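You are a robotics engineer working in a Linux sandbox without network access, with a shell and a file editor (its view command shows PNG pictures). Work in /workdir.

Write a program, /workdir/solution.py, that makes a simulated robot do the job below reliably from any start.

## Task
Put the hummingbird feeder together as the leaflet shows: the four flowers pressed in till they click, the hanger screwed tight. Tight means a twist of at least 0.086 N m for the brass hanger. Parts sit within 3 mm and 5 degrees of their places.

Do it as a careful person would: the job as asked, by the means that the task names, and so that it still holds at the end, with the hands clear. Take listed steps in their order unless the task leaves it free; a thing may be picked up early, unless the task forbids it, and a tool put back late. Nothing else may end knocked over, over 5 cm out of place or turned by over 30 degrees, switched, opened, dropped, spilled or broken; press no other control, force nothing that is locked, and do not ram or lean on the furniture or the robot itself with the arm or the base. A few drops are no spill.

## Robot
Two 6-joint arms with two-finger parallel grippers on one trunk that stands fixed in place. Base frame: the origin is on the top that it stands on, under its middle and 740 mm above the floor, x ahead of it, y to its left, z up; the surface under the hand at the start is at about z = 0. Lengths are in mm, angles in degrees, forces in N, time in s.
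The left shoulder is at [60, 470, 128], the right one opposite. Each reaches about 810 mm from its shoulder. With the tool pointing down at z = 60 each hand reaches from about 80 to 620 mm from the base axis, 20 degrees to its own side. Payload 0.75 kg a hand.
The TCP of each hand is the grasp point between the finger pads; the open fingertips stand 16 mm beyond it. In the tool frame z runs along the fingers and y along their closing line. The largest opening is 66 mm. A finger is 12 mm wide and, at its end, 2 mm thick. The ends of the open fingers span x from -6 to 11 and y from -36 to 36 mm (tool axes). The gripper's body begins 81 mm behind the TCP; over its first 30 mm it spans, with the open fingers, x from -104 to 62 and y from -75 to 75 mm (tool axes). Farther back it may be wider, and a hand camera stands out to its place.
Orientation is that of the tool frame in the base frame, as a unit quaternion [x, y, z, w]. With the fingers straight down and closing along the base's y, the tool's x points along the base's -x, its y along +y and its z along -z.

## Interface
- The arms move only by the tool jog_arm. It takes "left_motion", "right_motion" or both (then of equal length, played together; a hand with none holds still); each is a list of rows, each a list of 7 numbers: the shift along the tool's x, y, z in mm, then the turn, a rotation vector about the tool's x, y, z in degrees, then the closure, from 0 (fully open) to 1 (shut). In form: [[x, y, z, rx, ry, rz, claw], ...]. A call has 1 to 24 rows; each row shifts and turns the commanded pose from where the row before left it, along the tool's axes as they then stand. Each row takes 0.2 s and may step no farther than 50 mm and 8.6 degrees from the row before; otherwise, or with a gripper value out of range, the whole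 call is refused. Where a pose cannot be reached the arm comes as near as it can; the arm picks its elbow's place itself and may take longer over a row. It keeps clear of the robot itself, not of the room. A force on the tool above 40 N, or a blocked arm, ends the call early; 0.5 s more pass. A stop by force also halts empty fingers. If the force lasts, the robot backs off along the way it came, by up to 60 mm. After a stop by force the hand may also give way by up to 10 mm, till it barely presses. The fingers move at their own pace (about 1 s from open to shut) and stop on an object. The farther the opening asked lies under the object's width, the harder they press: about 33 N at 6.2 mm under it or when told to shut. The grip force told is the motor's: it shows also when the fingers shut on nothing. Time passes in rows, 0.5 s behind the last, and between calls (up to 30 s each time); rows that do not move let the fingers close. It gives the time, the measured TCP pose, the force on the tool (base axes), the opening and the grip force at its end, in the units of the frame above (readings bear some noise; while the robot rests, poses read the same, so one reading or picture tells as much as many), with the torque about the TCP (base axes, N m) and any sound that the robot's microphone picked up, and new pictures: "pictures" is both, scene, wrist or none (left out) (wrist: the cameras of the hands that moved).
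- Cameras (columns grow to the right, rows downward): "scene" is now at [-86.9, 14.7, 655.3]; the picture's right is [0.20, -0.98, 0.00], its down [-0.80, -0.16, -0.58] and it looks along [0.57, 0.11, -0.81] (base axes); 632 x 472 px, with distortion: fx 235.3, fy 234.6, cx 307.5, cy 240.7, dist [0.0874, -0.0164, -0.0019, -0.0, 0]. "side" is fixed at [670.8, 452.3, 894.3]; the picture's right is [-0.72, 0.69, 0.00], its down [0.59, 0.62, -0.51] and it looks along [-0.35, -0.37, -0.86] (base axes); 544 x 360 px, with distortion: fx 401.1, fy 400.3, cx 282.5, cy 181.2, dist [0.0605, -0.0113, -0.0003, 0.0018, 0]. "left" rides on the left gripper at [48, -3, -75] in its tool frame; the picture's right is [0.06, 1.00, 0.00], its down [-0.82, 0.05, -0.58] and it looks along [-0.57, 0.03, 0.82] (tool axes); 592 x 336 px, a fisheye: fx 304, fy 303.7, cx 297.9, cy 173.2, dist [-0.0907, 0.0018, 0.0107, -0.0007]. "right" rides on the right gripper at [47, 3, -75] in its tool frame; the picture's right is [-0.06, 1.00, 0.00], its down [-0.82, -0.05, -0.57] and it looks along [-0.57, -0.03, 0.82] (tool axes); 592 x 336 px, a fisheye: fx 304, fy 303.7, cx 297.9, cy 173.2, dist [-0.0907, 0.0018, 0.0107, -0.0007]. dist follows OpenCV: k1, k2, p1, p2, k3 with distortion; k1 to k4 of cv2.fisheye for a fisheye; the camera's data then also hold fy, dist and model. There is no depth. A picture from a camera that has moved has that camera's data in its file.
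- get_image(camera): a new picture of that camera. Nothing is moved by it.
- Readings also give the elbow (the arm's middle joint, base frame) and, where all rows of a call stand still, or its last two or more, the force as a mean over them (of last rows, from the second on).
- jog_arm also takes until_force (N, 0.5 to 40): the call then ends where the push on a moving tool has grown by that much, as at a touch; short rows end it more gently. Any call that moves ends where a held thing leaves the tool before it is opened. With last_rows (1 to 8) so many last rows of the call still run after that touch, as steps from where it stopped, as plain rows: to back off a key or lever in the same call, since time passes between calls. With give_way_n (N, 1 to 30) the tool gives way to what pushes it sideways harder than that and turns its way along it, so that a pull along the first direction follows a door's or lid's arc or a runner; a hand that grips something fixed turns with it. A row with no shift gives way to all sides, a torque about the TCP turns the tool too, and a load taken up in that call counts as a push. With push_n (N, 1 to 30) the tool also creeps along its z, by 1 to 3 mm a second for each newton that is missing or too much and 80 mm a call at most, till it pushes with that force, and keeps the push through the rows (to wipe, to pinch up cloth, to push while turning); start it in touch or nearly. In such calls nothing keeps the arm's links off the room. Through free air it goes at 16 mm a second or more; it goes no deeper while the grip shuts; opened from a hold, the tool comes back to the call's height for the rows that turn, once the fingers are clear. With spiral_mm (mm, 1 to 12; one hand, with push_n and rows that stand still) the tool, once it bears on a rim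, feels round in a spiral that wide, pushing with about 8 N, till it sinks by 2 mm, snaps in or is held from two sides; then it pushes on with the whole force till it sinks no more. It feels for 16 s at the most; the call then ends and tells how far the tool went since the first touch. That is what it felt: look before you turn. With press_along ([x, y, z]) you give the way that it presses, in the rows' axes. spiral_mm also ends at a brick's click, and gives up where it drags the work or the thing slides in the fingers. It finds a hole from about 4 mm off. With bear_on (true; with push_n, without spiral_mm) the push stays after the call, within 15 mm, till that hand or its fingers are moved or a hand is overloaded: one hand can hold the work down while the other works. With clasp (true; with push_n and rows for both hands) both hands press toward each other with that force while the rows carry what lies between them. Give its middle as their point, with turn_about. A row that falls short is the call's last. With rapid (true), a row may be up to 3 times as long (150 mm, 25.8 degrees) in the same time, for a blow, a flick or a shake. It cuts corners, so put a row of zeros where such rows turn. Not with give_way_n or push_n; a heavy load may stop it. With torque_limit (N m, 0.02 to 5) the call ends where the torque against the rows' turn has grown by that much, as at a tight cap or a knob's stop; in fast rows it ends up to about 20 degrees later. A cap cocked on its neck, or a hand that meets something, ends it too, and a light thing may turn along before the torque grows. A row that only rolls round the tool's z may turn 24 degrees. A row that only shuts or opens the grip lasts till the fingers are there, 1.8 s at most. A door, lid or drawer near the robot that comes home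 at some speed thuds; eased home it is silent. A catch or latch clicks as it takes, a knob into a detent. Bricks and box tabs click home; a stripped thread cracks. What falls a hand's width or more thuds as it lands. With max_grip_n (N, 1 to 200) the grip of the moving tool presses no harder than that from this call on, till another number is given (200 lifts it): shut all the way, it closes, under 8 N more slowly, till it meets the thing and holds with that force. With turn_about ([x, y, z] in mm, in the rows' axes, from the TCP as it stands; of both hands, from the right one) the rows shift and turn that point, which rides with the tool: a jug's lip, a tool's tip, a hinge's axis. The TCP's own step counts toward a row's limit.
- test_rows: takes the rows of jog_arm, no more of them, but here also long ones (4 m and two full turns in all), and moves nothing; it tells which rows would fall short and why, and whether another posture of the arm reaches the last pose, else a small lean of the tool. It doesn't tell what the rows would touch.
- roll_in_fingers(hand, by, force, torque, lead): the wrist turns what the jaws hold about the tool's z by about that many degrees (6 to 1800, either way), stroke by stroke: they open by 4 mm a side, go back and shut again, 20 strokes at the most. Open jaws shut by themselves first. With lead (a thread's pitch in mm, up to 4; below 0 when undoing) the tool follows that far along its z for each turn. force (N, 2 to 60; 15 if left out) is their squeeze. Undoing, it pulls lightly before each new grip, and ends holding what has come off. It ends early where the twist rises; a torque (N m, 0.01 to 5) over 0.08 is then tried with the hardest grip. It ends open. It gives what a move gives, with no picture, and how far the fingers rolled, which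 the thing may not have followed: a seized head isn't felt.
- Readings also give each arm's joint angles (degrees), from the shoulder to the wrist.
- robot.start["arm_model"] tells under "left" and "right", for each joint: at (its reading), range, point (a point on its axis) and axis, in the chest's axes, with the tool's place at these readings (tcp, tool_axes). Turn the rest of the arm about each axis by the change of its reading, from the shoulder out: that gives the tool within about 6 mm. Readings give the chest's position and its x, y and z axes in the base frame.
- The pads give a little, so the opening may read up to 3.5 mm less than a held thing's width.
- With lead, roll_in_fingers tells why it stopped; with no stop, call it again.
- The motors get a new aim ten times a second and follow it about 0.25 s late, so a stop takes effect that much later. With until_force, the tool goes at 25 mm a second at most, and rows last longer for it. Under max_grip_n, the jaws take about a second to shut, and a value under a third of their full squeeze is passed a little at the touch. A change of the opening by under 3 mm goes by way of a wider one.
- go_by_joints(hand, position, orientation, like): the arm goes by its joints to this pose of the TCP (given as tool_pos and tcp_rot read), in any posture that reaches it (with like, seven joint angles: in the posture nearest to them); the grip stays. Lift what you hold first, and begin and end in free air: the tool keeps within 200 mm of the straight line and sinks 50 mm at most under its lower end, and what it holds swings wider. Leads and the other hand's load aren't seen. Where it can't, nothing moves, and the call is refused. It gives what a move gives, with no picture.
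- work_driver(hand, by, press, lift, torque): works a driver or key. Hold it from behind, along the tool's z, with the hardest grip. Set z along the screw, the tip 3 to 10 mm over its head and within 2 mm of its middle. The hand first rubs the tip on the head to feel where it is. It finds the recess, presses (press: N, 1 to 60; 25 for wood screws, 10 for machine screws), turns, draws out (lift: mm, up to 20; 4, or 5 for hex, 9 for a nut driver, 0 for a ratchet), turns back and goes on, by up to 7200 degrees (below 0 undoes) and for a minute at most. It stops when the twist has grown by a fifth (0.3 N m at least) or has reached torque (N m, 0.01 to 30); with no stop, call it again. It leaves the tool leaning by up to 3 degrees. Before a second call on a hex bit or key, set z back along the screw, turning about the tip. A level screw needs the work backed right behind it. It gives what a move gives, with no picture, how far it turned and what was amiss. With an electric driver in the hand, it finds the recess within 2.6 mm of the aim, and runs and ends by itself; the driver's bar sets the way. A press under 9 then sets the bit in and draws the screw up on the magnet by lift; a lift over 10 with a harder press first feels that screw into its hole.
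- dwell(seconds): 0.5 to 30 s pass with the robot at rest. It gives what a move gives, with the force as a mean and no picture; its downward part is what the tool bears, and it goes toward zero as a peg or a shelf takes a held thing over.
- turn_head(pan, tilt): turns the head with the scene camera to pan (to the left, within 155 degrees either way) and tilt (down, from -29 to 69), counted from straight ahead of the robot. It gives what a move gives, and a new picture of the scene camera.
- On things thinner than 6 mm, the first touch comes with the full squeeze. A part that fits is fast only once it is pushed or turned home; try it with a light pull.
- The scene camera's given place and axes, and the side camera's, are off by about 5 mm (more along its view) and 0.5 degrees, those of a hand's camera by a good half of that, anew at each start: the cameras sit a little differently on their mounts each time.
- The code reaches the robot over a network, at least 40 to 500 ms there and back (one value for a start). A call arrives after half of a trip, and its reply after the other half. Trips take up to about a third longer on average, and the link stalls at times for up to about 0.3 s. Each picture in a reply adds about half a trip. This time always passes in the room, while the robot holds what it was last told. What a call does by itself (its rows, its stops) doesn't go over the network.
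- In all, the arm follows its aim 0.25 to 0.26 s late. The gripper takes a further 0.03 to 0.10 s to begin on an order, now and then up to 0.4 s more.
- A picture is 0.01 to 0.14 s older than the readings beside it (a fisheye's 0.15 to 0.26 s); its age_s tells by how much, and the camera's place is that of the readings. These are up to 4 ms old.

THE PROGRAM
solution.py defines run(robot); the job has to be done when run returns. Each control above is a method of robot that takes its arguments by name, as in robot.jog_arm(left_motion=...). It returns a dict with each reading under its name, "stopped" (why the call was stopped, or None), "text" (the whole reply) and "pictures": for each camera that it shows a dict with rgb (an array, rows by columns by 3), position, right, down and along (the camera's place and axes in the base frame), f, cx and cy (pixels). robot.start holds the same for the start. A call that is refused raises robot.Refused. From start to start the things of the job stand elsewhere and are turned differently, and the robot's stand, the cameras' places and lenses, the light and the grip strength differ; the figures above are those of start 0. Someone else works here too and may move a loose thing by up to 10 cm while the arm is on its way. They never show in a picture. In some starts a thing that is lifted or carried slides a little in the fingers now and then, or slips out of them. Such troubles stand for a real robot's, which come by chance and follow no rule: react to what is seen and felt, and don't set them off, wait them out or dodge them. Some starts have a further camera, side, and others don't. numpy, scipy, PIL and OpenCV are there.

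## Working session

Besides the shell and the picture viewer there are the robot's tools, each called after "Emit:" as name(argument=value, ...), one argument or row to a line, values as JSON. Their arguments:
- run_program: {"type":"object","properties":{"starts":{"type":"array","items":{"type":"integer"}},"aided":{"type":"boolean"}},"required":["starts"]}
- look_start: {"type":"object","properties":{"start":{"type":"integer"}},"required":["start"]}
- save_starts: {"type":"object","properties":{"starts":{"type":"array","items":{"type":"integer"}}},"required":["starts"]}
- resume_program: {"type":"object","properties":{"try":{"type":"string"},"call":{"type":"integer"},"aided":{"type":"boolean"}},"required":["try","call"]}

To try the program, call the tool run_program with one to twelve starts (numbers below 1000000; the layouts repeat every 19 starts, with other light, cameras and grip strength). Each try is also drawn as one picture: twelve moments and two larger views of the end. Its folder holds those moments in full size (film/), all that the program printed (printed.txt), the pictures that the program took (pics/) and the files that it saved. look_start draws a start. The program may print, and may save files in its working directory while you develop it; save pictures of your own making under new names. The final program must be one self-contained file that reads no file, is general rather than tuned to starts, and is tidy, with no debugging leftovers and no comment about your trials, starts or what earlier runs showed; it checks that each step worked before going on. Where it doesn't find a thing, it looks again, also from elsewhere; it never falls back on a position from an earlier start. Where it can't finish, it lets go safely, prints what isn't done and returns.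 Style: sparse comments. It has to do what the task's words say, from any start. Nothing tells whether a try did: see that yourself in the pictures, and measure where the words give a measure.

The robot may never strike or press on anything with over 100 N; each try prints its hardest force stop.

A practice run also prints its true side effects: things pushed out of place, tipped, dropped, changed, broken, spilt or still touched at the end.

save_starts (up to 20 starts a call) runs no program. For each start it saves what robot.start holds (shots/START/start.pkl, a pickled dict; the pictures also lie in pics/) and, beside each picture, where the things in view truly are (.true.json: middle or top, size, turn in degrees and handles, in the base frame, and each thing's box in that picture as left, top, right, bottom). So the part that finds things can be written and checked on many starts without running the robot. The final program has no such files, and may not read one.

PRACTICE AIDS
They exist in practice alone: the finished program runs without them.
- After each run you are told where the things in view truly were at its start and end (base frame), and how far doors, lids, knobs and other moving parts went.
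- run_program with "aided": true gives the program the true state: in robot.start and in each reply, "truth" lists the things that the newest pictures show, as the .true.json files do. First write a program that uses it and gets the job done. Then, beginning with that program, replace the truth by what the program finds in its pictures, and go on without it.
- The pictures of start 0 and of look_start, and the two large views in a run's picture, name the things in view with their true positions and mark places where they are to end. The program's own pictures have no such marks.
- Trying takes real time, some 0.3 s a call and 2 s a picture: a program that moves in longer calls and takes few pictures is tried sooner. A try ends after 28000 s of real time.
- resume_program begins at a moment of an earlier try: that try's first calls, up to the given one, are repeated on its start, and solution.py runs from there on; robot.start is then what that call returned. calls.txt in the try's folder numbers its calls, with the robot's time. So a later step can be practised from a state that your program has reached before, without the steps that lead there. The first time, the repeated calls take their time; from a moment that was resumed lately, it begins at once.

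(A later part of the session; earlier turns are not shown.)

```bash
cd /workdir; cat src/g_job.py
```

```text
# ---------------------------------------------------------------- the job

HOVER, DIP = 5.0, 6.5
TIGHT = 0.16


def reconcile(things, sights):
    """The poses of a part and of the part it goes on, from (view, thing, fit) triples, with each view's own error taken out."""
    centre = things[0].pose.p
    spread = [30] * 3 + [1] * 3 + [30, 30, 0.2, 0.002, 0.002, 1] + ([1.5] * 3 + [0.007] * 3) * 2
    H, g = np.diag(1 / np.square(spread)), np.zeros(24)
    for k, view, thing, found in sights:
        middle = Pose(thing.shape.middle)
        guess = thing.pose * middle
        J = np.zeros((6, 24))
        for first in (6 * things.index(thing), 12 + 6 * k):
            J[:, first:first + 6] = np.eye(6)
            J[:3, first + 3:first + 6] = np.cross(np.eye(3), guess.p - centre).T
        weighted = J.T @ np.linalg.inv(found.spread(view))
        H += weighted @ J
        g += weighted @ guess.error_to(found.pose * middle)
    steps = np.linalg.solve(H, g).reshape(4, 6)
    return [Pose(centre + step[:3], exp(step[3:])) * thing.pose.shifted(-centre) for thing, step in zip(things, steps)]


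class Job:
    def __init__(self, robot):
        self.robot = robot
        self.arms = [Arm(robot, side) for side in ('left', 'right')]
        self.room = Room(self.arms)
        self.finder, self.planner = Finder(robot, self.room), Planner(self.room)
        self.calibrated = False
        self.setbacks = self.misses = 0
        self.twists = []

    def remaining(self):
        fitted = [thing.kind for thing in self.room.feeder]
        return [kind for kind in STEPS for _ in range(kind.count - fitted.count(kind))]

    def run(self):
        rounds = 0
        while self.remaining() and self.setbacks < 8 and rounds < 60:
            rounds += 1
            self.planner.daring = 2 * self.setbacks
            if not self.attempt(self.advance, self.remaining()[0]):
                self.setbacks += 1
                for arm in self.arms:
                    self.attempt(self.recover, arm)
        for arm in self.arms:
            if arm.held and not self.attempt(self.put_aside, arm):
                self.attempt(self.lower_and_let_go, arm)
            self.attempt(self.room.park, arm)
        if self.remaining():
            print('Not done:', ', '.join(kind.name for kind in self.remaining()))
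        else:
            print('The feeder is put together.')

    def attempt(self, action, *arguments):
        try:
            action(*arguments)
            return True
        except (Setback, self.robot.Refused) as setback:
            print('Setback:', setback)
            return False

    def advance(self, kind):
        """Looks round, then moves one thing: a part toward its seat, or the basin to where both arms reach it."""
        room, planner = self.room, self.planner
        if not self.calibrated:
            self.finder.calibrate()
            self.calibrated = True
        self.finder.survey(kind)
        arm = next((arm for arm in self.arms if arm.held), None)
        thing = arm.held if arm else self.choose(kind)
        seats = self.seats(thing)
        if not arm:
            costs, hands = planner.ways(thing, thing.pose)
            if thing.kind is HANGER and norm(thing.pose.p - seats[0].p) < 6:
                return self.resume_screwing(thing, costs, hands)
            k, hold = planner.plan(thing, seats, costs)[:2]
            arm = self.arms[k]
            self.grasp(arm, thing, thing.kind.holds[hold][0], hands[k, hold])
            arm.held, self.misses = thing, 0
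            self.lift(arm)
        self.check_hold(arm, arm.look())
        target, hand, final = planner.plan(thing, seats, self.present_hold(arm), regrasp=self.misses > 1)[2:]
        if final and thing.kind is not BASIN:
            self.mount(arm, target, hand)
        else:
            self.set_down(arm, target, hand)

    def choose(self, kind):
        basin = self.room.feeder[0]
        _, lack, present_lack = self.planner.basin_spot(basin)
        pressing = lack < 10 or kind is CUP or self.setbacks > 1
        if kind is not HANGER and present_lack > lack + (12 if pressing else 40):
            return basin
        between_arms = np.mean([arm.home.p for arm in self.arms], axis=0) - 80 * EX
        parts = sorted((thing for thing in self.room.loose if thing.kind is kind), key=lambda t: norm(t.pose.p - between_arms))
        if not parts:
            raise Setback(f'no {kind.name} is to be seen')
        return parts[self.setbacks // 3 % len(parts)]

    def seats(self, thing):
        kind, feeder = thing.kind, self.room.feeder
        if kind is BASIN:
            return [Pose(self.planner.basin_spot(thing)[0])]
        points = feeder[1].pose(PORTS) if kind is FLOWER else [feeder[0].pose.p]
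        taken = [part.pose.p for part in feeder if part.kind is kind]
        return [Pose(point * LEVEL + kind.seat * UP) for point in points if all(norm((point - p) * LEVEL) > 20 for p in taken)]

    # Taking and leaving

    def grasp(self, arm, thing, grip, hand):
        self.room.park(self.room.partner(arm))
        arm.opening = grip.opening
        self.room.travel(arm, hand.backed(60))
        arm.grip = grip
        for back in (22, 0):
            hand = self.retarget(arm, thing, hand)
            arm.line(hand.backed(back))
        self.close_on(arm, thing, hand)

    def retarget(self, arm, thing, hand):
        """Looks at the thing again, and gives the hand's pose for where it is now."""
        view = self.room.isolate(arm.look(), thing)
        found = locate(view, thing, 25, slack=(15, 15, 6), tilt=5 if thing.pose.p[2] > 19 else 1.5, yaw=8)
        if not found.good() or norm((found.pose.p - thing.pose.p) * LEVEL) > 22:
            self.finder.forget(thing)
            raise Setback(f'the {thing.kind.name} is not where it was')
        pose, line = turned_right(view, thing.kind, found).pose, None
        self.room.place(thing, upright(pose.p, pose.yaw) if thing.kind is BASIN else pose)
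        if stance(pose) % 180:
            line = heading(pose.axis) + 90
        elif arm.grip.yaw is not None:
            line = heading(pose.R[:, 1]) + arm.grip.yaw
        spin = 0 if line is None else wrap(line - heading(hand.R[:, 1]), 180)
        return hand_on(arm.grip, pose, turn(UP, spin) @ hand.R)

    def close_on(self, arm, thing, hand):
        arm.settle(self.retarget(arm, thing, hand), 1.3)
        arm.in_hand = arm.pose.inv() * thing.pose
        arm.open(0)
        if abs(arm.width - arm.grip.width + 0.5) > 3.5:
            raise Setback(f'the {thing.kind.name} is not properly gripped')

    def lift(self, arm):
        part = arm.pose * arm.in_hand
        on_rod = norm((part.p - self.room.feeder[0].pose.p) * LEVEL) < 10 and arm.held.kind is not BASIN
        arm.line(arm.pose.shifted(max(20, on_rod * (arm.held.kind.mouth + 10 - part.p[2])) * UP))

    def check_hold(self, arm, view):
        """Sees how the thing lies in the fingers; it may have slid or swung."""
        thing = arm.held
        if not arm.holding:
            raise Setback(f'the {thing.kind.name} has left the fingers')
        view, shape = self.room.isolate(view, thing), thing.kind.shape
        found = fit([view], shape, arm.pose * arm.in_hand, tilt=10, spin=10)
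        if not found.good(0.75):
            pinch = Pose(arm.grip.pinch)
            guesses = [arm.pose * pinch * Pose(slide * UP, turn(EY, pivot)) * pinch.inv() * arm.in_hand
                       for slide, pivot in zip(*combinations([0, 7], [0, -15, 15, -35, 35, -60, 60]))]
            found = max(found, search(view, shape, guesses, 8, keep=6, tilt=10, spin=10), key=Fit.merit)
        if found.good(0.5):
            arm.in_hand = arm.pose.inv() * found.pose
        self.room.place(thing, arm.pose * arm.in_hand)
        return found

    def present_hold(self, arm):
        """Costs by arm and hold that leave only the one nearest to how the thing is held."""
        axis, holds = arm.in_hand.axis, arm.held.kind.holds
        lean = np.degrees(np.arctan2(-axis[0], -axis[2]))
        off = [abs(wrap(lean - other)) + 1000 * (grip is not arm.grip) for grip, other in holds]
        costs = np.full((2, len(holds)), np.inf)
        costs[self.arms.index(arm), np.argmin(off)] = 0
        return costs

    def carrying_to(self, arm, target, hand):
        """The pose near that hand which has the held thing at the target's point and along its axis."""
        part = hand * arm.in_hand
        part = Pose(target.p, swing(part.axis, target.axis) @ part.R)
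        if arm.held.kind is COVER:
            # The leaflet has the ports in line with the basin's spokes.
            part = Pose(part.p, turn(UP, wrap(self.room.feeder[0].pose.yaw - part.yaw, 30)) @ part.R)
        return part * arm.in_hand.inv()

    def set_down(self, arm, target, hand):
        thing = arm.held
        self.room.travel(arm, self.carrying_to(arm, target.shifted(20 * UP), hand))
        self.check_hold(arm, arm.look())
        arm.line(self.carrying_to(arm, target.shifted(6 * UP), arm.pose), 7)
        arm.line(self.carrying_to(arm, target.shifted(-2 * UP), arm.pose), 3, learn=False)
        rest = arm.pose * arm.in_hand
        self.room.place(thing, Pose(rest.p * LEVEL + target.p * UP, swing(rest.axis, target.axis) @ rest.R))
        self.finder.forget(thing)
        self.let_go(arm)

    def let_go(self, arm):
        if arm.opening == 0:
            arm.press(2)
        arm.held = None
        arm.open(max(arm.grip.opening, min(arm.width + 10, OPENING) * (arm.opening == 0)))
        arm.grip = None
        arm.line(arm.chain.within_reach(arm.pose.backed(45)), 8)

    def recover(self, arm):
        """Brings the hand into free air after a setback, still holding what it holds."""
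        if arm.held and arm.holding:
            self.lift(arm)
        elif arm.grip:
            if arm.held:
                below = arm.pose * arm.in_hand
                self.room.place(arm.held, upright(below.p * LEVEL, below.yaw))
                self.finder.forget(arm.held)
            self.let_go(arm)

    def put_aside(self, arm):
        kind = arm.held.kind
        spots = [kind.resting(spot, tilt, yaw) for spot in self.planner.free_spots(arm.held)
                 for tilt in kind.tilts for yaw in range(0, 360 if tilt % 180 else 1, 45)]
        self.set_down(arm, *self.planner.plan(arm.held, spots or [kind.resting(arm.pose.p * LEVEL, 0, 0)], self.present_hold(arm))[2:4])

    def lower_and_let_go(self, arm):
        drop = self.room.gaps(arm.pose, arm.balls(), arm.held).min()
        arm.line(arm.pose.shifted(-excess(drop) * UP), learn=False)
        self.let_go(arm)

    # Putting together

    def measure(self, arm, thing, anchor):
        """Both hands' cameras tell where the thing is against the part it goes on."""
        views = [arm.look(), self.room.partner(arm).look()]
        if arm.held:
            self.check_hold(arm, views[0])
        sights = []
        for k, whole in enumerate(views):
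            view = self.room.isolate(whole, anchor)
            found, shift = locate(view, anchor, 25, slack=6, tilt=1.5, spin=10), np.zeros(3)
            if found.good(0.5, 80):
                sights.append((k, view, anchor, found))
                shift = (found.pose.p - anchor.pose.p) * (k or not arm.held)
            view = self.room.isolate(whole, thing)
            found = locate(view, thing, 8, shift, slack=6, tilt=8, spin=10)
            if found.good(0.5, 20):
                sights.append((k, view, thing, found))
        for subject in (anchor, thing):
            if not any(sight[2] is subject for sight in sights):
                if subject is not arm.held:
                    self.finder.forget(subject)
                raise Setback(f'the {subject.kind.name} is not to be seen')
        thing.pose, base = reconcile([thing, anchor], sights)
        self.room.place(anchor, upright(base.p * LEVEL + anchor.kind.seat * UP, base.yaw))
        arm.in_hand = arm.pose.inv() * thing.pose

    def mount(self, arm, seat, hand):
        thing, room = arm.held, self.room
        kind, anchor = thing.kind, room.feeder[:2][-1]
        on_anchor = anchor.pose.inv() * seat
        depth = kind.mouth - kind.seat
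        room.travel(arm, self.carrying_to(arm, seat.shifted((depth + 18) * UP), hand))
        room.face(room.partner(arm), seat.p * LEVEL + (0.6 * kind.mouth + 10) * UP, 250, 30)
        self.misses += 1
        arm.heard = ''
        self.enter(arm, anchor, on_anchor.shifted(depth * UP))
        if kind is HANGER:
            return self.screw(arm, thing)
        arm.line(self.carrying_to(arm, (anchor.pose * on_anchor).shifted(-UP), arm.pose), 5, learn=False)
        for force in (9, 12, 15, 18) if kind is FLOWER else [7]:
            if 'snap' not in arm.heard:
                arm.press(force)
        thing.pose = Pose((anchor.pose * on_anchor).p, (arm.pose * arm.in_hand).R)
        self.let_go(arm)
        self.accept(arm, thing, anchor, on_anchor, 1 if kind is FLOWER and 'snap' not in arm.heard else 2.5)

    def enter(self, arm, anchor, mouth):
        """Lines the held part up over the mouth and dips it; after a miss it lifts and tries a little aside."""
        thing = arm.held
        for attempt in range(9):
            aside = turn(UP, 137.5 * attempt) @ EX * (0.4 + 0.15 * attempt) * (attempt > 1)
            self.line_up(arm, anchor, mouth.shifted(aside))
            before = arm.q
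            part = arm.pose(arm.in_hand.p)
            arm.dip(part, part[2] - (anchor.pose * mouth).p[2] + DIP)
            self.measure(arm, thing, anchor)
            off = thing.pose.p - (anchor.pose * mouth).p
            if off[2] < -1.7 and norm(off[:2]) < 6:
                return
            arm.follow(np.array([np.r_[arm.q[0], before[1] - 0.1, arm.q[2:]]]) + arm.bias, learn=False)
        raise Setback(f'the {thing.kind.name} does not go in')

    def line_up(self, arm, anchor, mouth):
        """Brings the held part a little above the mouth, onto the arc along which it will dip."""
        thing = arm.held
        for _ in range(6):
            self.measure(arm, thing, anchor)
            target, sinking = anchor.pose * mouth, arm.dip_per_degree(thing.pose.p)
            rise, height = sinking / sinking[2], thing.pose.p[2] - target.p[2]
            goal = self.carrying_to(arm, target.shifted(HOVER * rise), arm.pose)
            shift = target.p + height * rise - thing.pose.p
            if norm(shift) > 6 or abs(height - HOVER) > 4 or np.degrees(norm(arm.pose.error_to(goal)[3:])) > 2.2:
                if self.room.gaps(goal, hand_balls(arm.width), thing).min() < 0:
                    raise Setback(f'no room to line up the {thing.kind.name}')
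                arm.line(goal, 6)
            elif norm(shift) > 0.7:
                arm.nudge(thing.pose.p, shift)
            if norm(shift) < 1.5 and abs(height - HOVER) < 4:
                return

    def accept(self, arm, thing, anchor, on_anchor, within):
        """Counts the part as fitted once it is seen to sit in its place."""
        self.measure(arm, thing, anchor)
        seat = anchor.pose * on_anchor
        off = thing.pose.p - seat.p
        if norm(off[:2]) > 2.5 or abs(off[2]) > within or thing.pose.tilt > 4.5:
            raise Setback(f'the {thing.kind.name} does not sit right')
        thing.pose = upright(seat.p, thing.pose.yaw)
        if thing.kind is COVER:
            thing.shape = COVER_ON_BASIN
        self.room.loose.remove(thing)
        self.room.feeder.append(thing)
        self.setbacks = 0
        print(f'Fitted the {thing.kind.name}, {norm(off):.1f} mm from its place.')

    def resume_screwing(self, hanger, costs, hands):
        ring = HANGER.grips[0]
        hold = HANGER.holds.index((ring, 0))
        k = np.argmin(costs[:, hold])
        if np.isinf(costs[k, hold]):
            raise Setback('the hanger is out of reach')
        self.grasp(self.arms[k], hanger, ring, hands[k, hold])
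        self.screw(self.arms[k], hanger)

    def screw(self, arm, hanger):
        """Half turns with regrips, pressing down so that the feeder does not turn along."""
        room = self.room
        room.park(room.partner(arm))
        arm.held = None
        for stroke in range(14):
            if self.stroke(arm, hanger, -150 - arm.q[5] if stroke == 0 else 0):
                break
            arm.press(2)
            arm.open(50)
            arm.send([arm.aim - [0, 0, 0, 0, 0, 180]])
            self.close_on(arm, hanger, Pose(R=hand_turn(heading(arm.pose.R[:, 1]) - 90)))
        else:
            raise Setback('the hanger does not get tight')
        self.let_go(arm)
        room.face(room.partner(arm), hanger.pose.p, 270, 30)
        self.accept(arm, hanger, room.feeder[1], Pose((HANGER.seat - COVER.seat) * UP), 2)

    def stroke(self, arm, hanger, back):
        """Turns the hanger about its own axis to the wrist's end; True once the twist shows that it is tight."""
        start, roll, done = arm.pose, arm.q[5], 0
        centre = Pose((start * arm.in_hand).p)

        def twist(to, force):
            angles = np.linspace(done, to, int(abs(to - done) / 7.6) + 2)[1:]
            path = arm.chain.joints(centre * Pose(R=turn(UP, -angles)) * centre.inv() * start, roll + angles)
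            arm.send([arm.pushing_aim(q, force) for q in path - arm.bias], wait=1)
            if not arm.holding:
                raise Setback('the hanger has left the fingers')
            hanger.pose = arm.pose * arm.in_hand
            return to

        done = twist(back, 5)
        while roll + done < 149:
            free = np.median(self.twists + [0.08] * 3)
            seating = np.mean(self.twists[-2:] or 0) > free + 0.06
            done = twist(min(done + (6 if seating else 30), 150 - roll), 16 if seating else 12)
            self.twists.append(arm.twist)
            if len(self.twists) > 3 and np.mean(self.twists[-3:]) > free + TIGHT:
                return True
        return False


def run(robot):
    Job(robot).run()
```

```bash
cd /workdir; cat src/b_vision.py src/c_parts.py
```

```text
# ---------------------------------------------------------------- pictures

# Linear colour measures; the least of them falls off where a part of that colour ends.
CHANNELS = {'red': [(1, -1, 0)], 'green': [(-0.5, 1, -0.5)], 'yellow': [(-0.3, 1, -0.85), (0.45, 0, -0.45)],
            'wood': [(1, 0, -1)], 'dark': [(-0.2, -0.3, -0.5)]}


def disc(size):
    return cv2.getStructuringElement(cv2.MORPH_ELLIPSE, (size, size))


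def large_patches(mask, area):
    _, labels, stats, _ = cv2.connectedComponentsWithStats(np.uint8(mask))
    large = stats[:, cv2.CC_STAT_AREA] > area
    large[0] = False
    return np.uint8(large[labels])


class View:
    """A picture with its camera's pose, and a mask of the pixels that tell nothing."""

    def __init__(self, picture):
        self.rgb = picture['rgb'].astype(np.float32)
        self.f = np.array([picture['f'], picture.get('fy', picture['f'])])
        self.centre = np.array([picture['cx'], picture['cy']])
        self.dist = np.r_[picture.get('dist', []), np.zeros(5)][:5]
        self.fisheye = picture.get('model') == 'fisheye'
        axes = np.array([picture['right'], picture['down'], picture['along']]).T
        self.pose = Pose(picture['position'], exp(log(axes)))
        self.light = float(np.percentile(self.rgb.max(axis=2), 80))
        top, low = self.rgb.max(axis=2), self.rgb.min(axis=2)
        dark = np.uint8((top < 0.42 * self.light) & (top - low < 0.06 * self.light + 0.12 * top))
        self.robot = large_patches(cv2.morphologyEx(dark, cv2.MORPH_OPEN, disc(3)), 1500) * np.uint8(255)
        self.hidden = np.zeros_like(self.robot)
        self.cache = {}

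    def project(self, points):
        return self.pixels(self.pose.inv()(points))

    def pixels(self, rays):
        x, y, z = np.moveaxis(rays, -1, 0)
        k = self.dist
        if self.fisheye:
            r = np.hypot(x, y) + 1e-12
            t = np.minimum(np.arctan2(r, z), 1.6)
            s = t * np.polyval([k[3], k[2], k[1], k[0], 1], t * t) / r
            return np.stack([x * s, y * s], -1) * self.f + self.centre
        z = np.maximum(z, 1e-3)
        x, y = x / z, y / z
        r2 = np.minimum(x * x + y * y, 3)
        s = np.polyval([k[4], k[1], k[0], 1], r2)
        return np.stack([x * s + 2 * k[2] * x * y + k[3] * (r2 + 2 * x * x),
                         y * s + 2 * k[3] * x * y + k[2] * (r2 + 2 * y * y)], -1) * self.f + self.centre

    def channel(self, colour):
        if colour not in self.cache:
            self.cache[colour] = np.min([self.rgb @ np.float32(mix) for mix in CHANNELS[colour]], axis=0) / self.light
        return self.cache[colour]

    def mask(self, colour):
        """255 where the picture has that colour; brass counts as yellow."""
        if (colour, 'mask') not in self.cache:
            r, g, b = np.moveaxis(np.log(cv2.GaussianBlur(self.rgb, (0, 0), 0.6) + 0.05 * self.light), -1, 0)
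            if colour == 'red':
                thin = cv2.morphologyEx(r - g, cv2.MORPH_TOPHAT, disc(7))
                found = (r - g > 0.25 + 2 * np.maximum(g - b, (b - g) / 2)) | (thin > 0.13) & (r > g) & (g - b < 0.04)
            elif colour == 'green':
                found = (g - r > 0.15) & (g - b > 0.1)
            elif colour == 'yellow':
                found = (g - b > 0.2) & (g - b > 1.6 * (r - g) + 0.15) & (r - g > -0.12)
            else:
                found = (r - b > 0.2) & (r - g > 0.05) & (g - b > 0.05)
            self.cache[colour, 'mask'] = np.uint8(found) * np.uint8(255)
        return self.cache[colour, 'mask']

    def distances(self, colour):
        """Each pixel's distance from the nearest border of that colour."""
        if (colour, 'distance') not in self.cache:
            border = cv2.morphologyEx(self.mask(colour), cv2.MORPH_GRADIENT, np.ones((2, 2)))
            self.cache[colour, 'distance'] = cv2.distanceTransform(~border, cv2.DIST_L2, 3)
        return self.cache[colour, 'distance']

    @staticmethod
    def sample(image, uv, outside=0):
        uv = np.float32(uv).reshape(len(uv), -1, 2)
        values = cv2.remap(image, uv, None, cv2.INTER_LINEAR, borderMode=cv2.BORDER_CONSTANT, borderValue=outside)
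        return values[:, 0] if uv.shape[1] == 1 else values

    def shows(self, uv):
        return self.sample(self.hidden, uv, outside=255) == 0

    def silhouette(self, shape, pose, margin=0):
        mask = np.zeros_like(self.hidden)
        for hull in shape.solids:
            corners = cv2.convexHull(np.int32(np.clip(self.project(pose(hull)), -3000, 3000) * 8))
            cv2.fillConvexPoly(mask, corners, 255, shift=3)
        for line, radius in shape.tubes:
            line = pose(line)
            width = 2 * radius * self.f[0] / norm(line - self.pose.p).mean()
            corners = np.int32(np.clip(self.project(line), -3000, 3000) * 8)
            cv2.polylines(mask, [corners], False, 255, int(np.clip(width, 1, 99)), shift=3)
        return cv2.dilate(mask, disc(2 * margin + 1))

    def overlap(self, shape, pose):
        """How well the model's silhouette and the patch of its colour cover each other, from 0 to 1."""
        model = self.silhouette(shape, pose) & ~self.hidden & ~self.robot
        patch = self.mask(shape.colour) & self.silhouette(shape, pose, 8) & ~self.hidden
        return np.count_nonzero(model & patch) / (np.count_nonzero(model | patch) + 1)

    def without(self, things, margin=2):
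        """The same view with these (shape, pose) pairs masked out."""
        view = copy.copy(self)
        for shape, pose in things:
            view.hidden = view.hidden | self.silhouette(shape, pose, margin)
        return view

    def without_robot(self):
        view = copy.copy(self)
        view.hidden = self.hidden | cv2.dilate(self.robot, disc(5))
        return view


class Shape:
    """A part's model: convex pieces and tubes give its outline, rims are round edges within it.

    A drum (radius, height) hides the tubes behind it; an inset is a piece of another colour.
    Of a polished part only the top keeps its colour when seen from above."""

    def __init__(self, colour, hulls=(), tubes=(), rims=(), drum=None, inset=None, top=None):
        self.colour, self.hulls, self.tubes, self.rims = colour, list(hulls), list(tubes), list(rims)
        self.drum, self.inset, self.top = drum, inset, top
        self.solids = self.hulls + (inset.hulls if inset else [])
        if drum:
            self.solids.append(lathe((drum[0], 0), drum))
        self.points = np.vstack(self.solids + [line for line, _ in self.tubes])
        self.middle = (self.points.min(axis=0) + self.points.max(axis=0)) / 2
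        self.radius = norm(self.points[:, :2]).max()

    def behind_drum(self, points, eye):
        radius, height = self.drum or (0, 0)
        sight = eye - points
        top = np.clip((height - points[:, 2]) / np.maximum(sight[:, 2], 1e-6), 0, 1)
        nearest = np.clip(-(points * sight)[:, :2].sum(axis=1) / norm(sight[:, :2]) ** 2, 0, top)
        return norm((points + nearest[:, None] * sight)[:, :2]) < radius

    def edges(self, eye, step):
        """Edge points seen from the eye, about step radians apart, and their outward normals."""
        look = swing(UP, self.middle - eye)
        found, fences = [], []
        for hull in self.top if self.top and angle(eye - self.top[0][0] * UP, UP) < 28 else self.hulls:
            local = (hull - eye) @ look
            corners = hull[cv2.convexHull(np.float32(1e3 * local[:, :2] / local[:, 2:]), returnPoints=False)[:, 0]]
            after = np.roll(corners, -1, axis=0)
            normals = np.cross(unit(after - eye), unit(corners - eye))
            ends = np.cumsum(norm(normals))
            at = np.arange(step / 2, ends[-1], step)
            k = np.searchsorted(ends, at)
            back = ((ends[k] - at) / norm(normals)[k])[:, None]
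            fences.append(unit(normals))
            found.append((after[k] + back * (corners[k] - after[k]), fences[-1][k]))
        for line, radius in self.tubes:
            sights = unit(line - eye)
            side = unit(np.cross(np.gradient(line, axis=0), sights))
            walked = np.cumsum(norm(np.gradient(sights, axis=0))) // step
            spaced = (np.diff(walked, prepend=-1) > 0) & ~self.behind_drum(line, eye)
            found += [((line + radius * s)[spaced], s[spaced]) for s in (side, -side)]
        points, normals = (np.vstack(x) for x in zip(*found))
        beside = unit(unit(points - eye) + np.reshape([0.15, 1], (2, 1, 1)) * step * normals)
        free = np.ones(len(points), bool)
        for fence in fences:
            free &= (beside @ fence.T).max(axis=2).min(axis=0) > 0
        for line, radius in self.tubes:
            free &= (beside @ unit(line - eye).T < np.cos(radius / norm(line - eye))).all(axis=(0, 2))
        found = [(points[free], normals[free])]
        for x, y, z, radius, outward in self.rims:
            if eye[2] - z > 0.3 * norm(eye - [x, y, z]):
                radial = circle(1, n=max(10, int(2 * np.pi * radius / norm(eye - [x, y, z]) / step)))
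                ring = [x, y, z] + radius * radial
                found.append((ring, outward * unit(np.cross(np.cross(UP, radial), eye - ring))))
        return tuple(np.vstack(x) for x in zip(*found))


def match_edges(view, shape, pose, reach):
    """Visible model edge points, their normals, and how many pixels off the picture has them (nan if nowhere)."""
    camera = pose.inv() * view.pose
    f = view.f[0]
    points, normals = shape.edges(camera.p, 3 / f)
    offsets = np.arange(-reach - 2.5, reach + 2.6, 0.5)
    if not len(points):
        return points, normals, np.zeros(0)
    uv = view.pixels((unit(points - camera.p)[:, None] + normals[:, None] * offsets[:, None] / f) @ camera.R)
    blind = ~view.shows(uv)
    seen = ~blind[:, len(offsets) // 2 - 3:len(offsets) // 2 + 4].any(axis=1)
    profile = view.sample(view.channel(shape.colour), uv)
    drop = np.zeros_like(profile)
    drop[:, 2:-2] = profile[:, :-4] - profile[:, 4:]
    usable = ~ndimage.maximum_filter1d(blind, 7, axis=1) & (abs(offsets) <= reach)
    if shape.colour != 'dark':
        seen &= view.sample(view.robot, uv[:, len(offsets) // 2 - 3]) < 128
        coloured = view.sample(view.mask(shape.colour), uv) > 60
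        usable &= np.roll(ndimage.maximum_filter1d(coloured, 7, axis=1), 2, axis=1)
    usable &= drop >= ndimage.maximum_filter1d(drop, 3, axis=1)
    best = np.argmax(drop * usable / (1 + (offsets / reach) ** 2), axis=1)
    rows = np.arange(len(best))
    near = np.clip(best[:, None] + np.arange(-3, 4), 0, len(offsets) - 1)
    weight = np.maximum(drop[rows[:, None], near] - 0.5 * drop[rows, best][:, None], 0) + 1e-9
    off = (weight * offsets[near]).sum(axis=1) / weight.sum(axis=1)
    off[~usable[rows, best] | (drop[rows, best] < 0.03)] = np.nan
    return points[seen], normals[seen], off[seen]


class Fit:
    """A fitted pose, with the number and the share of the model's edge points that the pictures bear out."""

    def __init__(self, shape, pose, share=0.0, count=0, info=None):
        self.shape, self.pose, self.share, self.count, self.info = shape, pose, share, count, info

    def good(self, share=0.55, count=20):
        return self.share >= share and self.count >= count

    def merit(self):
        return self.share * self.count

    def spread(self, view):
        """Its covariance about the part's middle; distance and tilt suffer most from edges that are seen a little off."""
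        sight = self.pose(self.shape.middle) - view.pose.p
        pixel = norm(sight) / view.f[0]
        doubt = (0.2 + 8 * (1 - self.share) ** 2) * pixel / self.shape.radius
        floor = np.diag(np.square([0.2 * pixel] * 3 + [2 * doubt] * 3))
        floor[:3, :3] += np.outer(sight, sight) * doubt ** 2
        return np.linalg.inv(self.info + np.diag([1e-4] * 3 + [1] * 3)) + floor


def fit(views, shape, guess, reach=10, slack=15, tilt=6, spin=30, yaw=0):
    """Moves the model from the guess onto the views' edges.

    Reach is in pixels and slack in mm; tilt, spin (about its axis) and yaw (about the vertical) are in degrees."""
    freedoms = np.radians(np.vstack([tilt * np.eye(3), spin * guess.axis, yaw * UP]))
    prior = np.zeros((6, 6))
    prior[:3, :3] = np.diag(1 / np.square(np.ones(3) * slack))
    prior[3:, 3:] = np.linalg.inv(freedoms.T @ freedoms)
    centre, back = Pose(shape.middle), Pose(-shape.middle)
    pose = start = guess * centre
    for span in [r for r in (24, 24, 16, 10, 10, 6, 4) if r <= reach] + [3, 2, 2]:
        rows = []
        for view in views:
            for piece in filter(None, (shape, shape.inset)):
                points, normals, off = match_edges(view, piece, pose * back, span)
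                arms, normals = (points - shape.middle) @ pose.R.T, normals @ pose.R.T
                scale = view.f[0] / norm(arms + pose.p - view.pose.p)
                rows.append(np.c_[np.c_[normals, np.cross(arms, normals)] * scale[:, None], off])
        rows = np.vstack(rows)
        matched = rows[np.isfinite(rows[:, 6])]
        if len(matched) < 8:
            return Fit(shape, guess)
        J, off = matched[:, :6], matched[:, 6]
        move, noise = np.zeros(6), max(0.5, span / 4)
        for scale in (2, 1, 0.7, 0.5):
            weight = 1 / (1 + ((off - J @ move) / (scale * span / 2.5)) ** 2) ** 2 / noise ** 2
            info = J.T @ (J * weight[:, None])
            move = np.linalg.solve(info + prior, J.T @ (weight * off) + prior @ pose.error_to(start))
        pose = pose.moved(move)
    count = int((abs(off - J @ move) < 1).sum())
    return Fit(shape, pose * back, count / len(rows), count, info)


def search(view, shape, guesses, radius, keep=3, **options):
    """The best fit from the likeliest of these guesses, each tried at level shifts up to that radius."""
    ranked = []
    for guess in guesses:
        eye = guess.inv()(view.pose.p)
        scale = norm(eye - shape.middle) / view.f[0]
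        points = guess(shape.edges(eye, 3 / view.f[0])[0])
        points = points[::len(points) // 70 + 1]
        pitch = max(2.5 * scale, radius / 14)
        ticks = np.arange(-int(radius / pitch), int(radius / pitch) + 1) * pitch
        shifts = lattice(ticks, ticks, 0)
        shifts = shifts[norm(shifts) <= radius]
        uv = view.project(points + shifts[:, None])
        cost = np.minimum(view.sample(view.distances(shape.colour), uv) / (2 * pitch / scale), 1)
        cost = np.where(view.shows(uv), cost, 0.6).mean(axis=1) + 0.05 * norm(shifts) / (radius + 1)
        ranked.append((cost.min(), guess.shifted(shifts[np.argmin(cost)]), pitch / scale))
    ranked.sort(key=lambda entry: entry[0])
    fits = [fit([view], shape, guess, reach=max(6, 2.5 * pitch), **options) for _, guess, pitch in ranked[:keep]]
    return max(fits, key=Fit.merit)


# ---------------------------------------------------------------- parts

@dataclass(eq=False)
class Grip:
    """A way to pinch a part on its axis, with the closing line square to that axis."""
    height: float       # on the part's axis
    pinch: tuple        # where that point lies in the tool frame
    width: float
    opening: float
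    leans: tuple        # least and greatest angle between the tool and the part's axis
    cost: float = 0
    yaw: float = None   # of the hand against the part, where the part is not round there


@dataclass(eq=False)
class Kind:
    name: str
    shape: Shape
    outline: list       # (radius, height) of discs that wrap it
    footprint: tuple    # radii between which it shows its colour from above
    marks: tuple        # heights at which it shows most of that colour
    period: float       # it looks the same when turned by this
    grips: list
    tilts: tuple = (0,)
    count: int = 1
    mouth: float = 0    # its height above the table where it first meets the feeder
    seat: float = 0     # and where it ends
    max_lean: float = 40

    def __post_init__(self):
        self.radius = max(radius for radius, _ in self.outline)
        self.holds = [(grip, lean) for grip in self.grips for lean in range(grip.leans[0], grip.leans[1] + 1, 5)]

    def resting(self, point, tilt, yaw, spin=90):
        """Its pose with its middle over that point of a surface."""
        R = turn(UP, yaw) @ turn(EY, tilt) @ turn(UP, spin)
        return Pose(point - R @ self.shape.middle * LEVEL - min((self.shape.points @ R[2]).min(), 0) * UP, R)


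@dataclass(eq=False)
class Thing:
    kind: Kind
    pose: Pose
    place: int = None   # its number in the calibration

    def __post_init__(self):
        self.shape = self.kind.shape


PLATE_TOP, BOARD_TOP = 12.5, 16.0
BOARD_HALF = np.array([105.0, 65.0])
PORTS = circle(47.9, 0, 4)
PERCH = circle(91.9, 13, 300)
PETAL = np.vstack([Pose([7.54, 0, 23.3], turn(EY, -5.3))(lathe((1, -0.67), (1, 0.67), n=32) * [7.22, 7.35, 1]),
                   circle(10.2, 18.2, 20)[[-2, -1, 0, 1, 2]], [[0, 0, 18.2], [0, 0, 22.25]]])
BOARD = Shape('wood', [lattice([-1, 1], [-1, 1], [0, 1]) * [*BOARD_HALF, BOARD_TOP]])

BASIN = Kind('basin',
             Shape('red', drum=(75, 32), inset=Shape('yellow', [lathe((2.55, 49), (2.55, 77.8), n=16)]),
                   tubes=[(PERCH, 2.4)] + [(rod([76, 0, 13], [88, 0, 13], 8) @ turn(UP, 60 * k), 3.03) for k in range(6)]),
             outline=[(70, 0), (95, 15), (75, 31), (5, 78)], footprint=(86, 98), marks=(12,), period=60,
             grips=[Grip(63, (3, 0, 8), 5.5, 30, (-15, 30))])
COVER = Kind('cover',
             Shape('red', [lathe((73.4, 0), (74.8, 10.6), (72.4, PLATE_TOP), n=120), lathe((16.7, 11), (16.7, 28.7))],
                   rims=[(0, 0, 28.7, 3.65, -1)] + [(x, y, PLATE_TOP, 5.5, -1) for x, y, _ in PORTS]),
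             outline=[(75, 0), (75, PLATE_TOP), (17, 28)], footprint=(0, 70), marks=(12,), period=90,
             grips=[Grip(22, (3, 0, 9), 33, 56, (-15, 15))], mouth=68, seat=19.6)
FLOWER = Kind('flower',
              Shape('yellow', [lathe((2.6, 0), (4.44, 2.36), (4.73, 9.1), n=24), lathe((10.1, 9.1), (10.05, 19), n=32)]
                    + [PETAL @ turn(UP, 72 * k) for k in range(5)], rims=[(0, 0, 20.4, 2.7, -1)]),
              outline=[(5, 0), (10, 9), (15, 19), (15, 24)], footprint=(0, 11), marks=(16,), period=72,
              grips=[Grip(21.5, (3, 0, 8), 27, 46, (-90, 90)), Grip(21.5, (3.5, 0, 12.5), 27, 46, (-10, 10), cost=8),
                     Grip(12.5, (3.5, 0, 12.5), 20, 42, (105, 255))],
              tilts=(0, 74, 180), count=4, mouth=32, seat=23)
CUP = Kind('ant guard cup',
           Shape('green', [lathe((20, 0), (23.8, 22))], rims=[(0, 0, 22, 20.5, -1), (0, 0, 22, 7.5, 1), (0, 0, 22, 3.45, -1)]),
           outline=[(21, 0), (24, 22)], footprint=(0, 20), marks=(14,), period=20,
           grips=[Grip(15, (3, 0, 9), 45, 66, (-180, 175))], tilts=(0, 80, 180), mouth=77.5, seat=48.3)
HANGER = Kind('hanger',
              Shape('yellow', [lathe((9.1, 0), (9.1, 20.9), (2.14, 25.2), n=32)],
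                    [(circle(14.9, 0, 120)[:, [0, 2, 1]] + 66.1 * UP, 2.3), (rod([0, 0, 25.2], [0, 0, 51.2], 32), 2.14)],
                    top=[lathe((9.1, 20.9), (2.14, 25.2), n=32)]),
              outline=[(9, 0), (9, 25), (5, 42), (17, 66), (12, 83)], footprint=(0, 8), marks=(12, 66), period=180,
              grips=[Grip(66, (0, 0, -4), 4.7, 36, (-30, 30), yaw=0), Grip(35, (3.5, 0, 12), 4.3, 30, (-135, -45), yaw=90),
                     Grip(34, (3.5, 0, 12), 4.3, 30, (55, 135), yaw=90)],
              tilts=(0, 96), mouth=77.5, seat=70.3, max_lean=0)
STEPS = (COVER, FLOWER, CUP, HANGER)
COVER_ON_BASIN = Shape('red', COVER.shape.hulls, [(PERCH - COVER.seat * UP, 2.4)], COVER.shape.rims, (75, PLATE_TOP),
                       Shape('yellow', [BASIN.shape.inset.points - COVER.seat * UP]))


def turned_right(view, kind, found):
    """The fit of the basin or the cover, turned onto its spokes or ports if they show clearly somewhere else."""
    if kind is BASIN:
        spokes = np.vstack([circle(r, 14, 6) for r in (79, 82, 85, 87)])
        red, other = np.vstack([spokes, spokes]), np.vstack([spokes @ turn(UP, 5), spokes @ turn(UP, -5)])
    elif kind is COVER:
        red, other = ((PORTS[:, None] + circle(r, PLATE_TOP, 12)).reshape(-1, 3) for r in (7.5, 3.5))
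    else:
        return found
    spins = np.arange(-kind.period / 2, kind.period / 2, 1.5)
    red, other = (view.project((found.pose * Pose(R=turn(UP, spins)))(points)) for points in (red, other))
    step = np.clip(view.sample(view.channel('red'), red) - view.sample(view.channel('red'), other), -0.1, 0.1)
    clarity = (step * view.shows(red) * view.shows(other)).sum(axis=1)
    if clarity.max() < 0.5 + 1.3 * clarity[abs(spins) < 2].max():
        return found
    return fit([view], found.shape, found.pose * upright([0, 0, 0], spins[np.argmax(clarity)]), reach=6, spin=3)


def locate(view, thing, radius, shift=0, **options):
    """The thing's fit near where it was; if that is poor, the best one within that radius."""
    guess = thing.pose.shifted(shift)
    found = fit([view], thing.shape, guess, **options)
    if found.good(0.8):
        return found
    return max(found, search(view, thing.shape, [guess], radius, **options), key=Fit.merit)


def recognise(view, kinds, point, supports):
    """The thing of one of these kinds that best explains the colour seen toward that point, if any does."""
    best, best_score = None, 0.25
    eye = view.pose.p
    for kind in kinds:
        big = kind.radius > 50
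        for tilt, support in ((tilt, support) for tilt in kind.tilts for support in supports):
            spins = np.arange(0, kind.period, 22.5)
            if tilt % 180:
                turns = zip(*combinations(np.arange(0, 360, 22.5), spins[::2] if kind is FLOWER else 90))
            else:
                turns = ((0, spin) for spin in spins)
            guesses = []
            for pose in (kind.resting(support * UP, tilt, yaw, spin) for yaw, spin in turns):
                for mark in pose(np.outer(kind.marks, UP)):
                    guesses.append(pose.shifted(eye + (point - eye) * (mark[2] - eye[2]) / (point[2] - eye[2]) - mark))
            found = search(view, kind.shape, guesses, 30 if big else 12, keep=10 if tilt % 180 else 3,
                           tilt=8 if big else 2, yaw=12, slack=(15, 15, 15 if big else 2))
            score = found.share * (1 if big else view.overlap(kind.shape, found.pose))
            if found.good(0.6, 30) and score > best_score:
                best, best_score = (kind, turned_right(view, kind, found)), score
    return best
```

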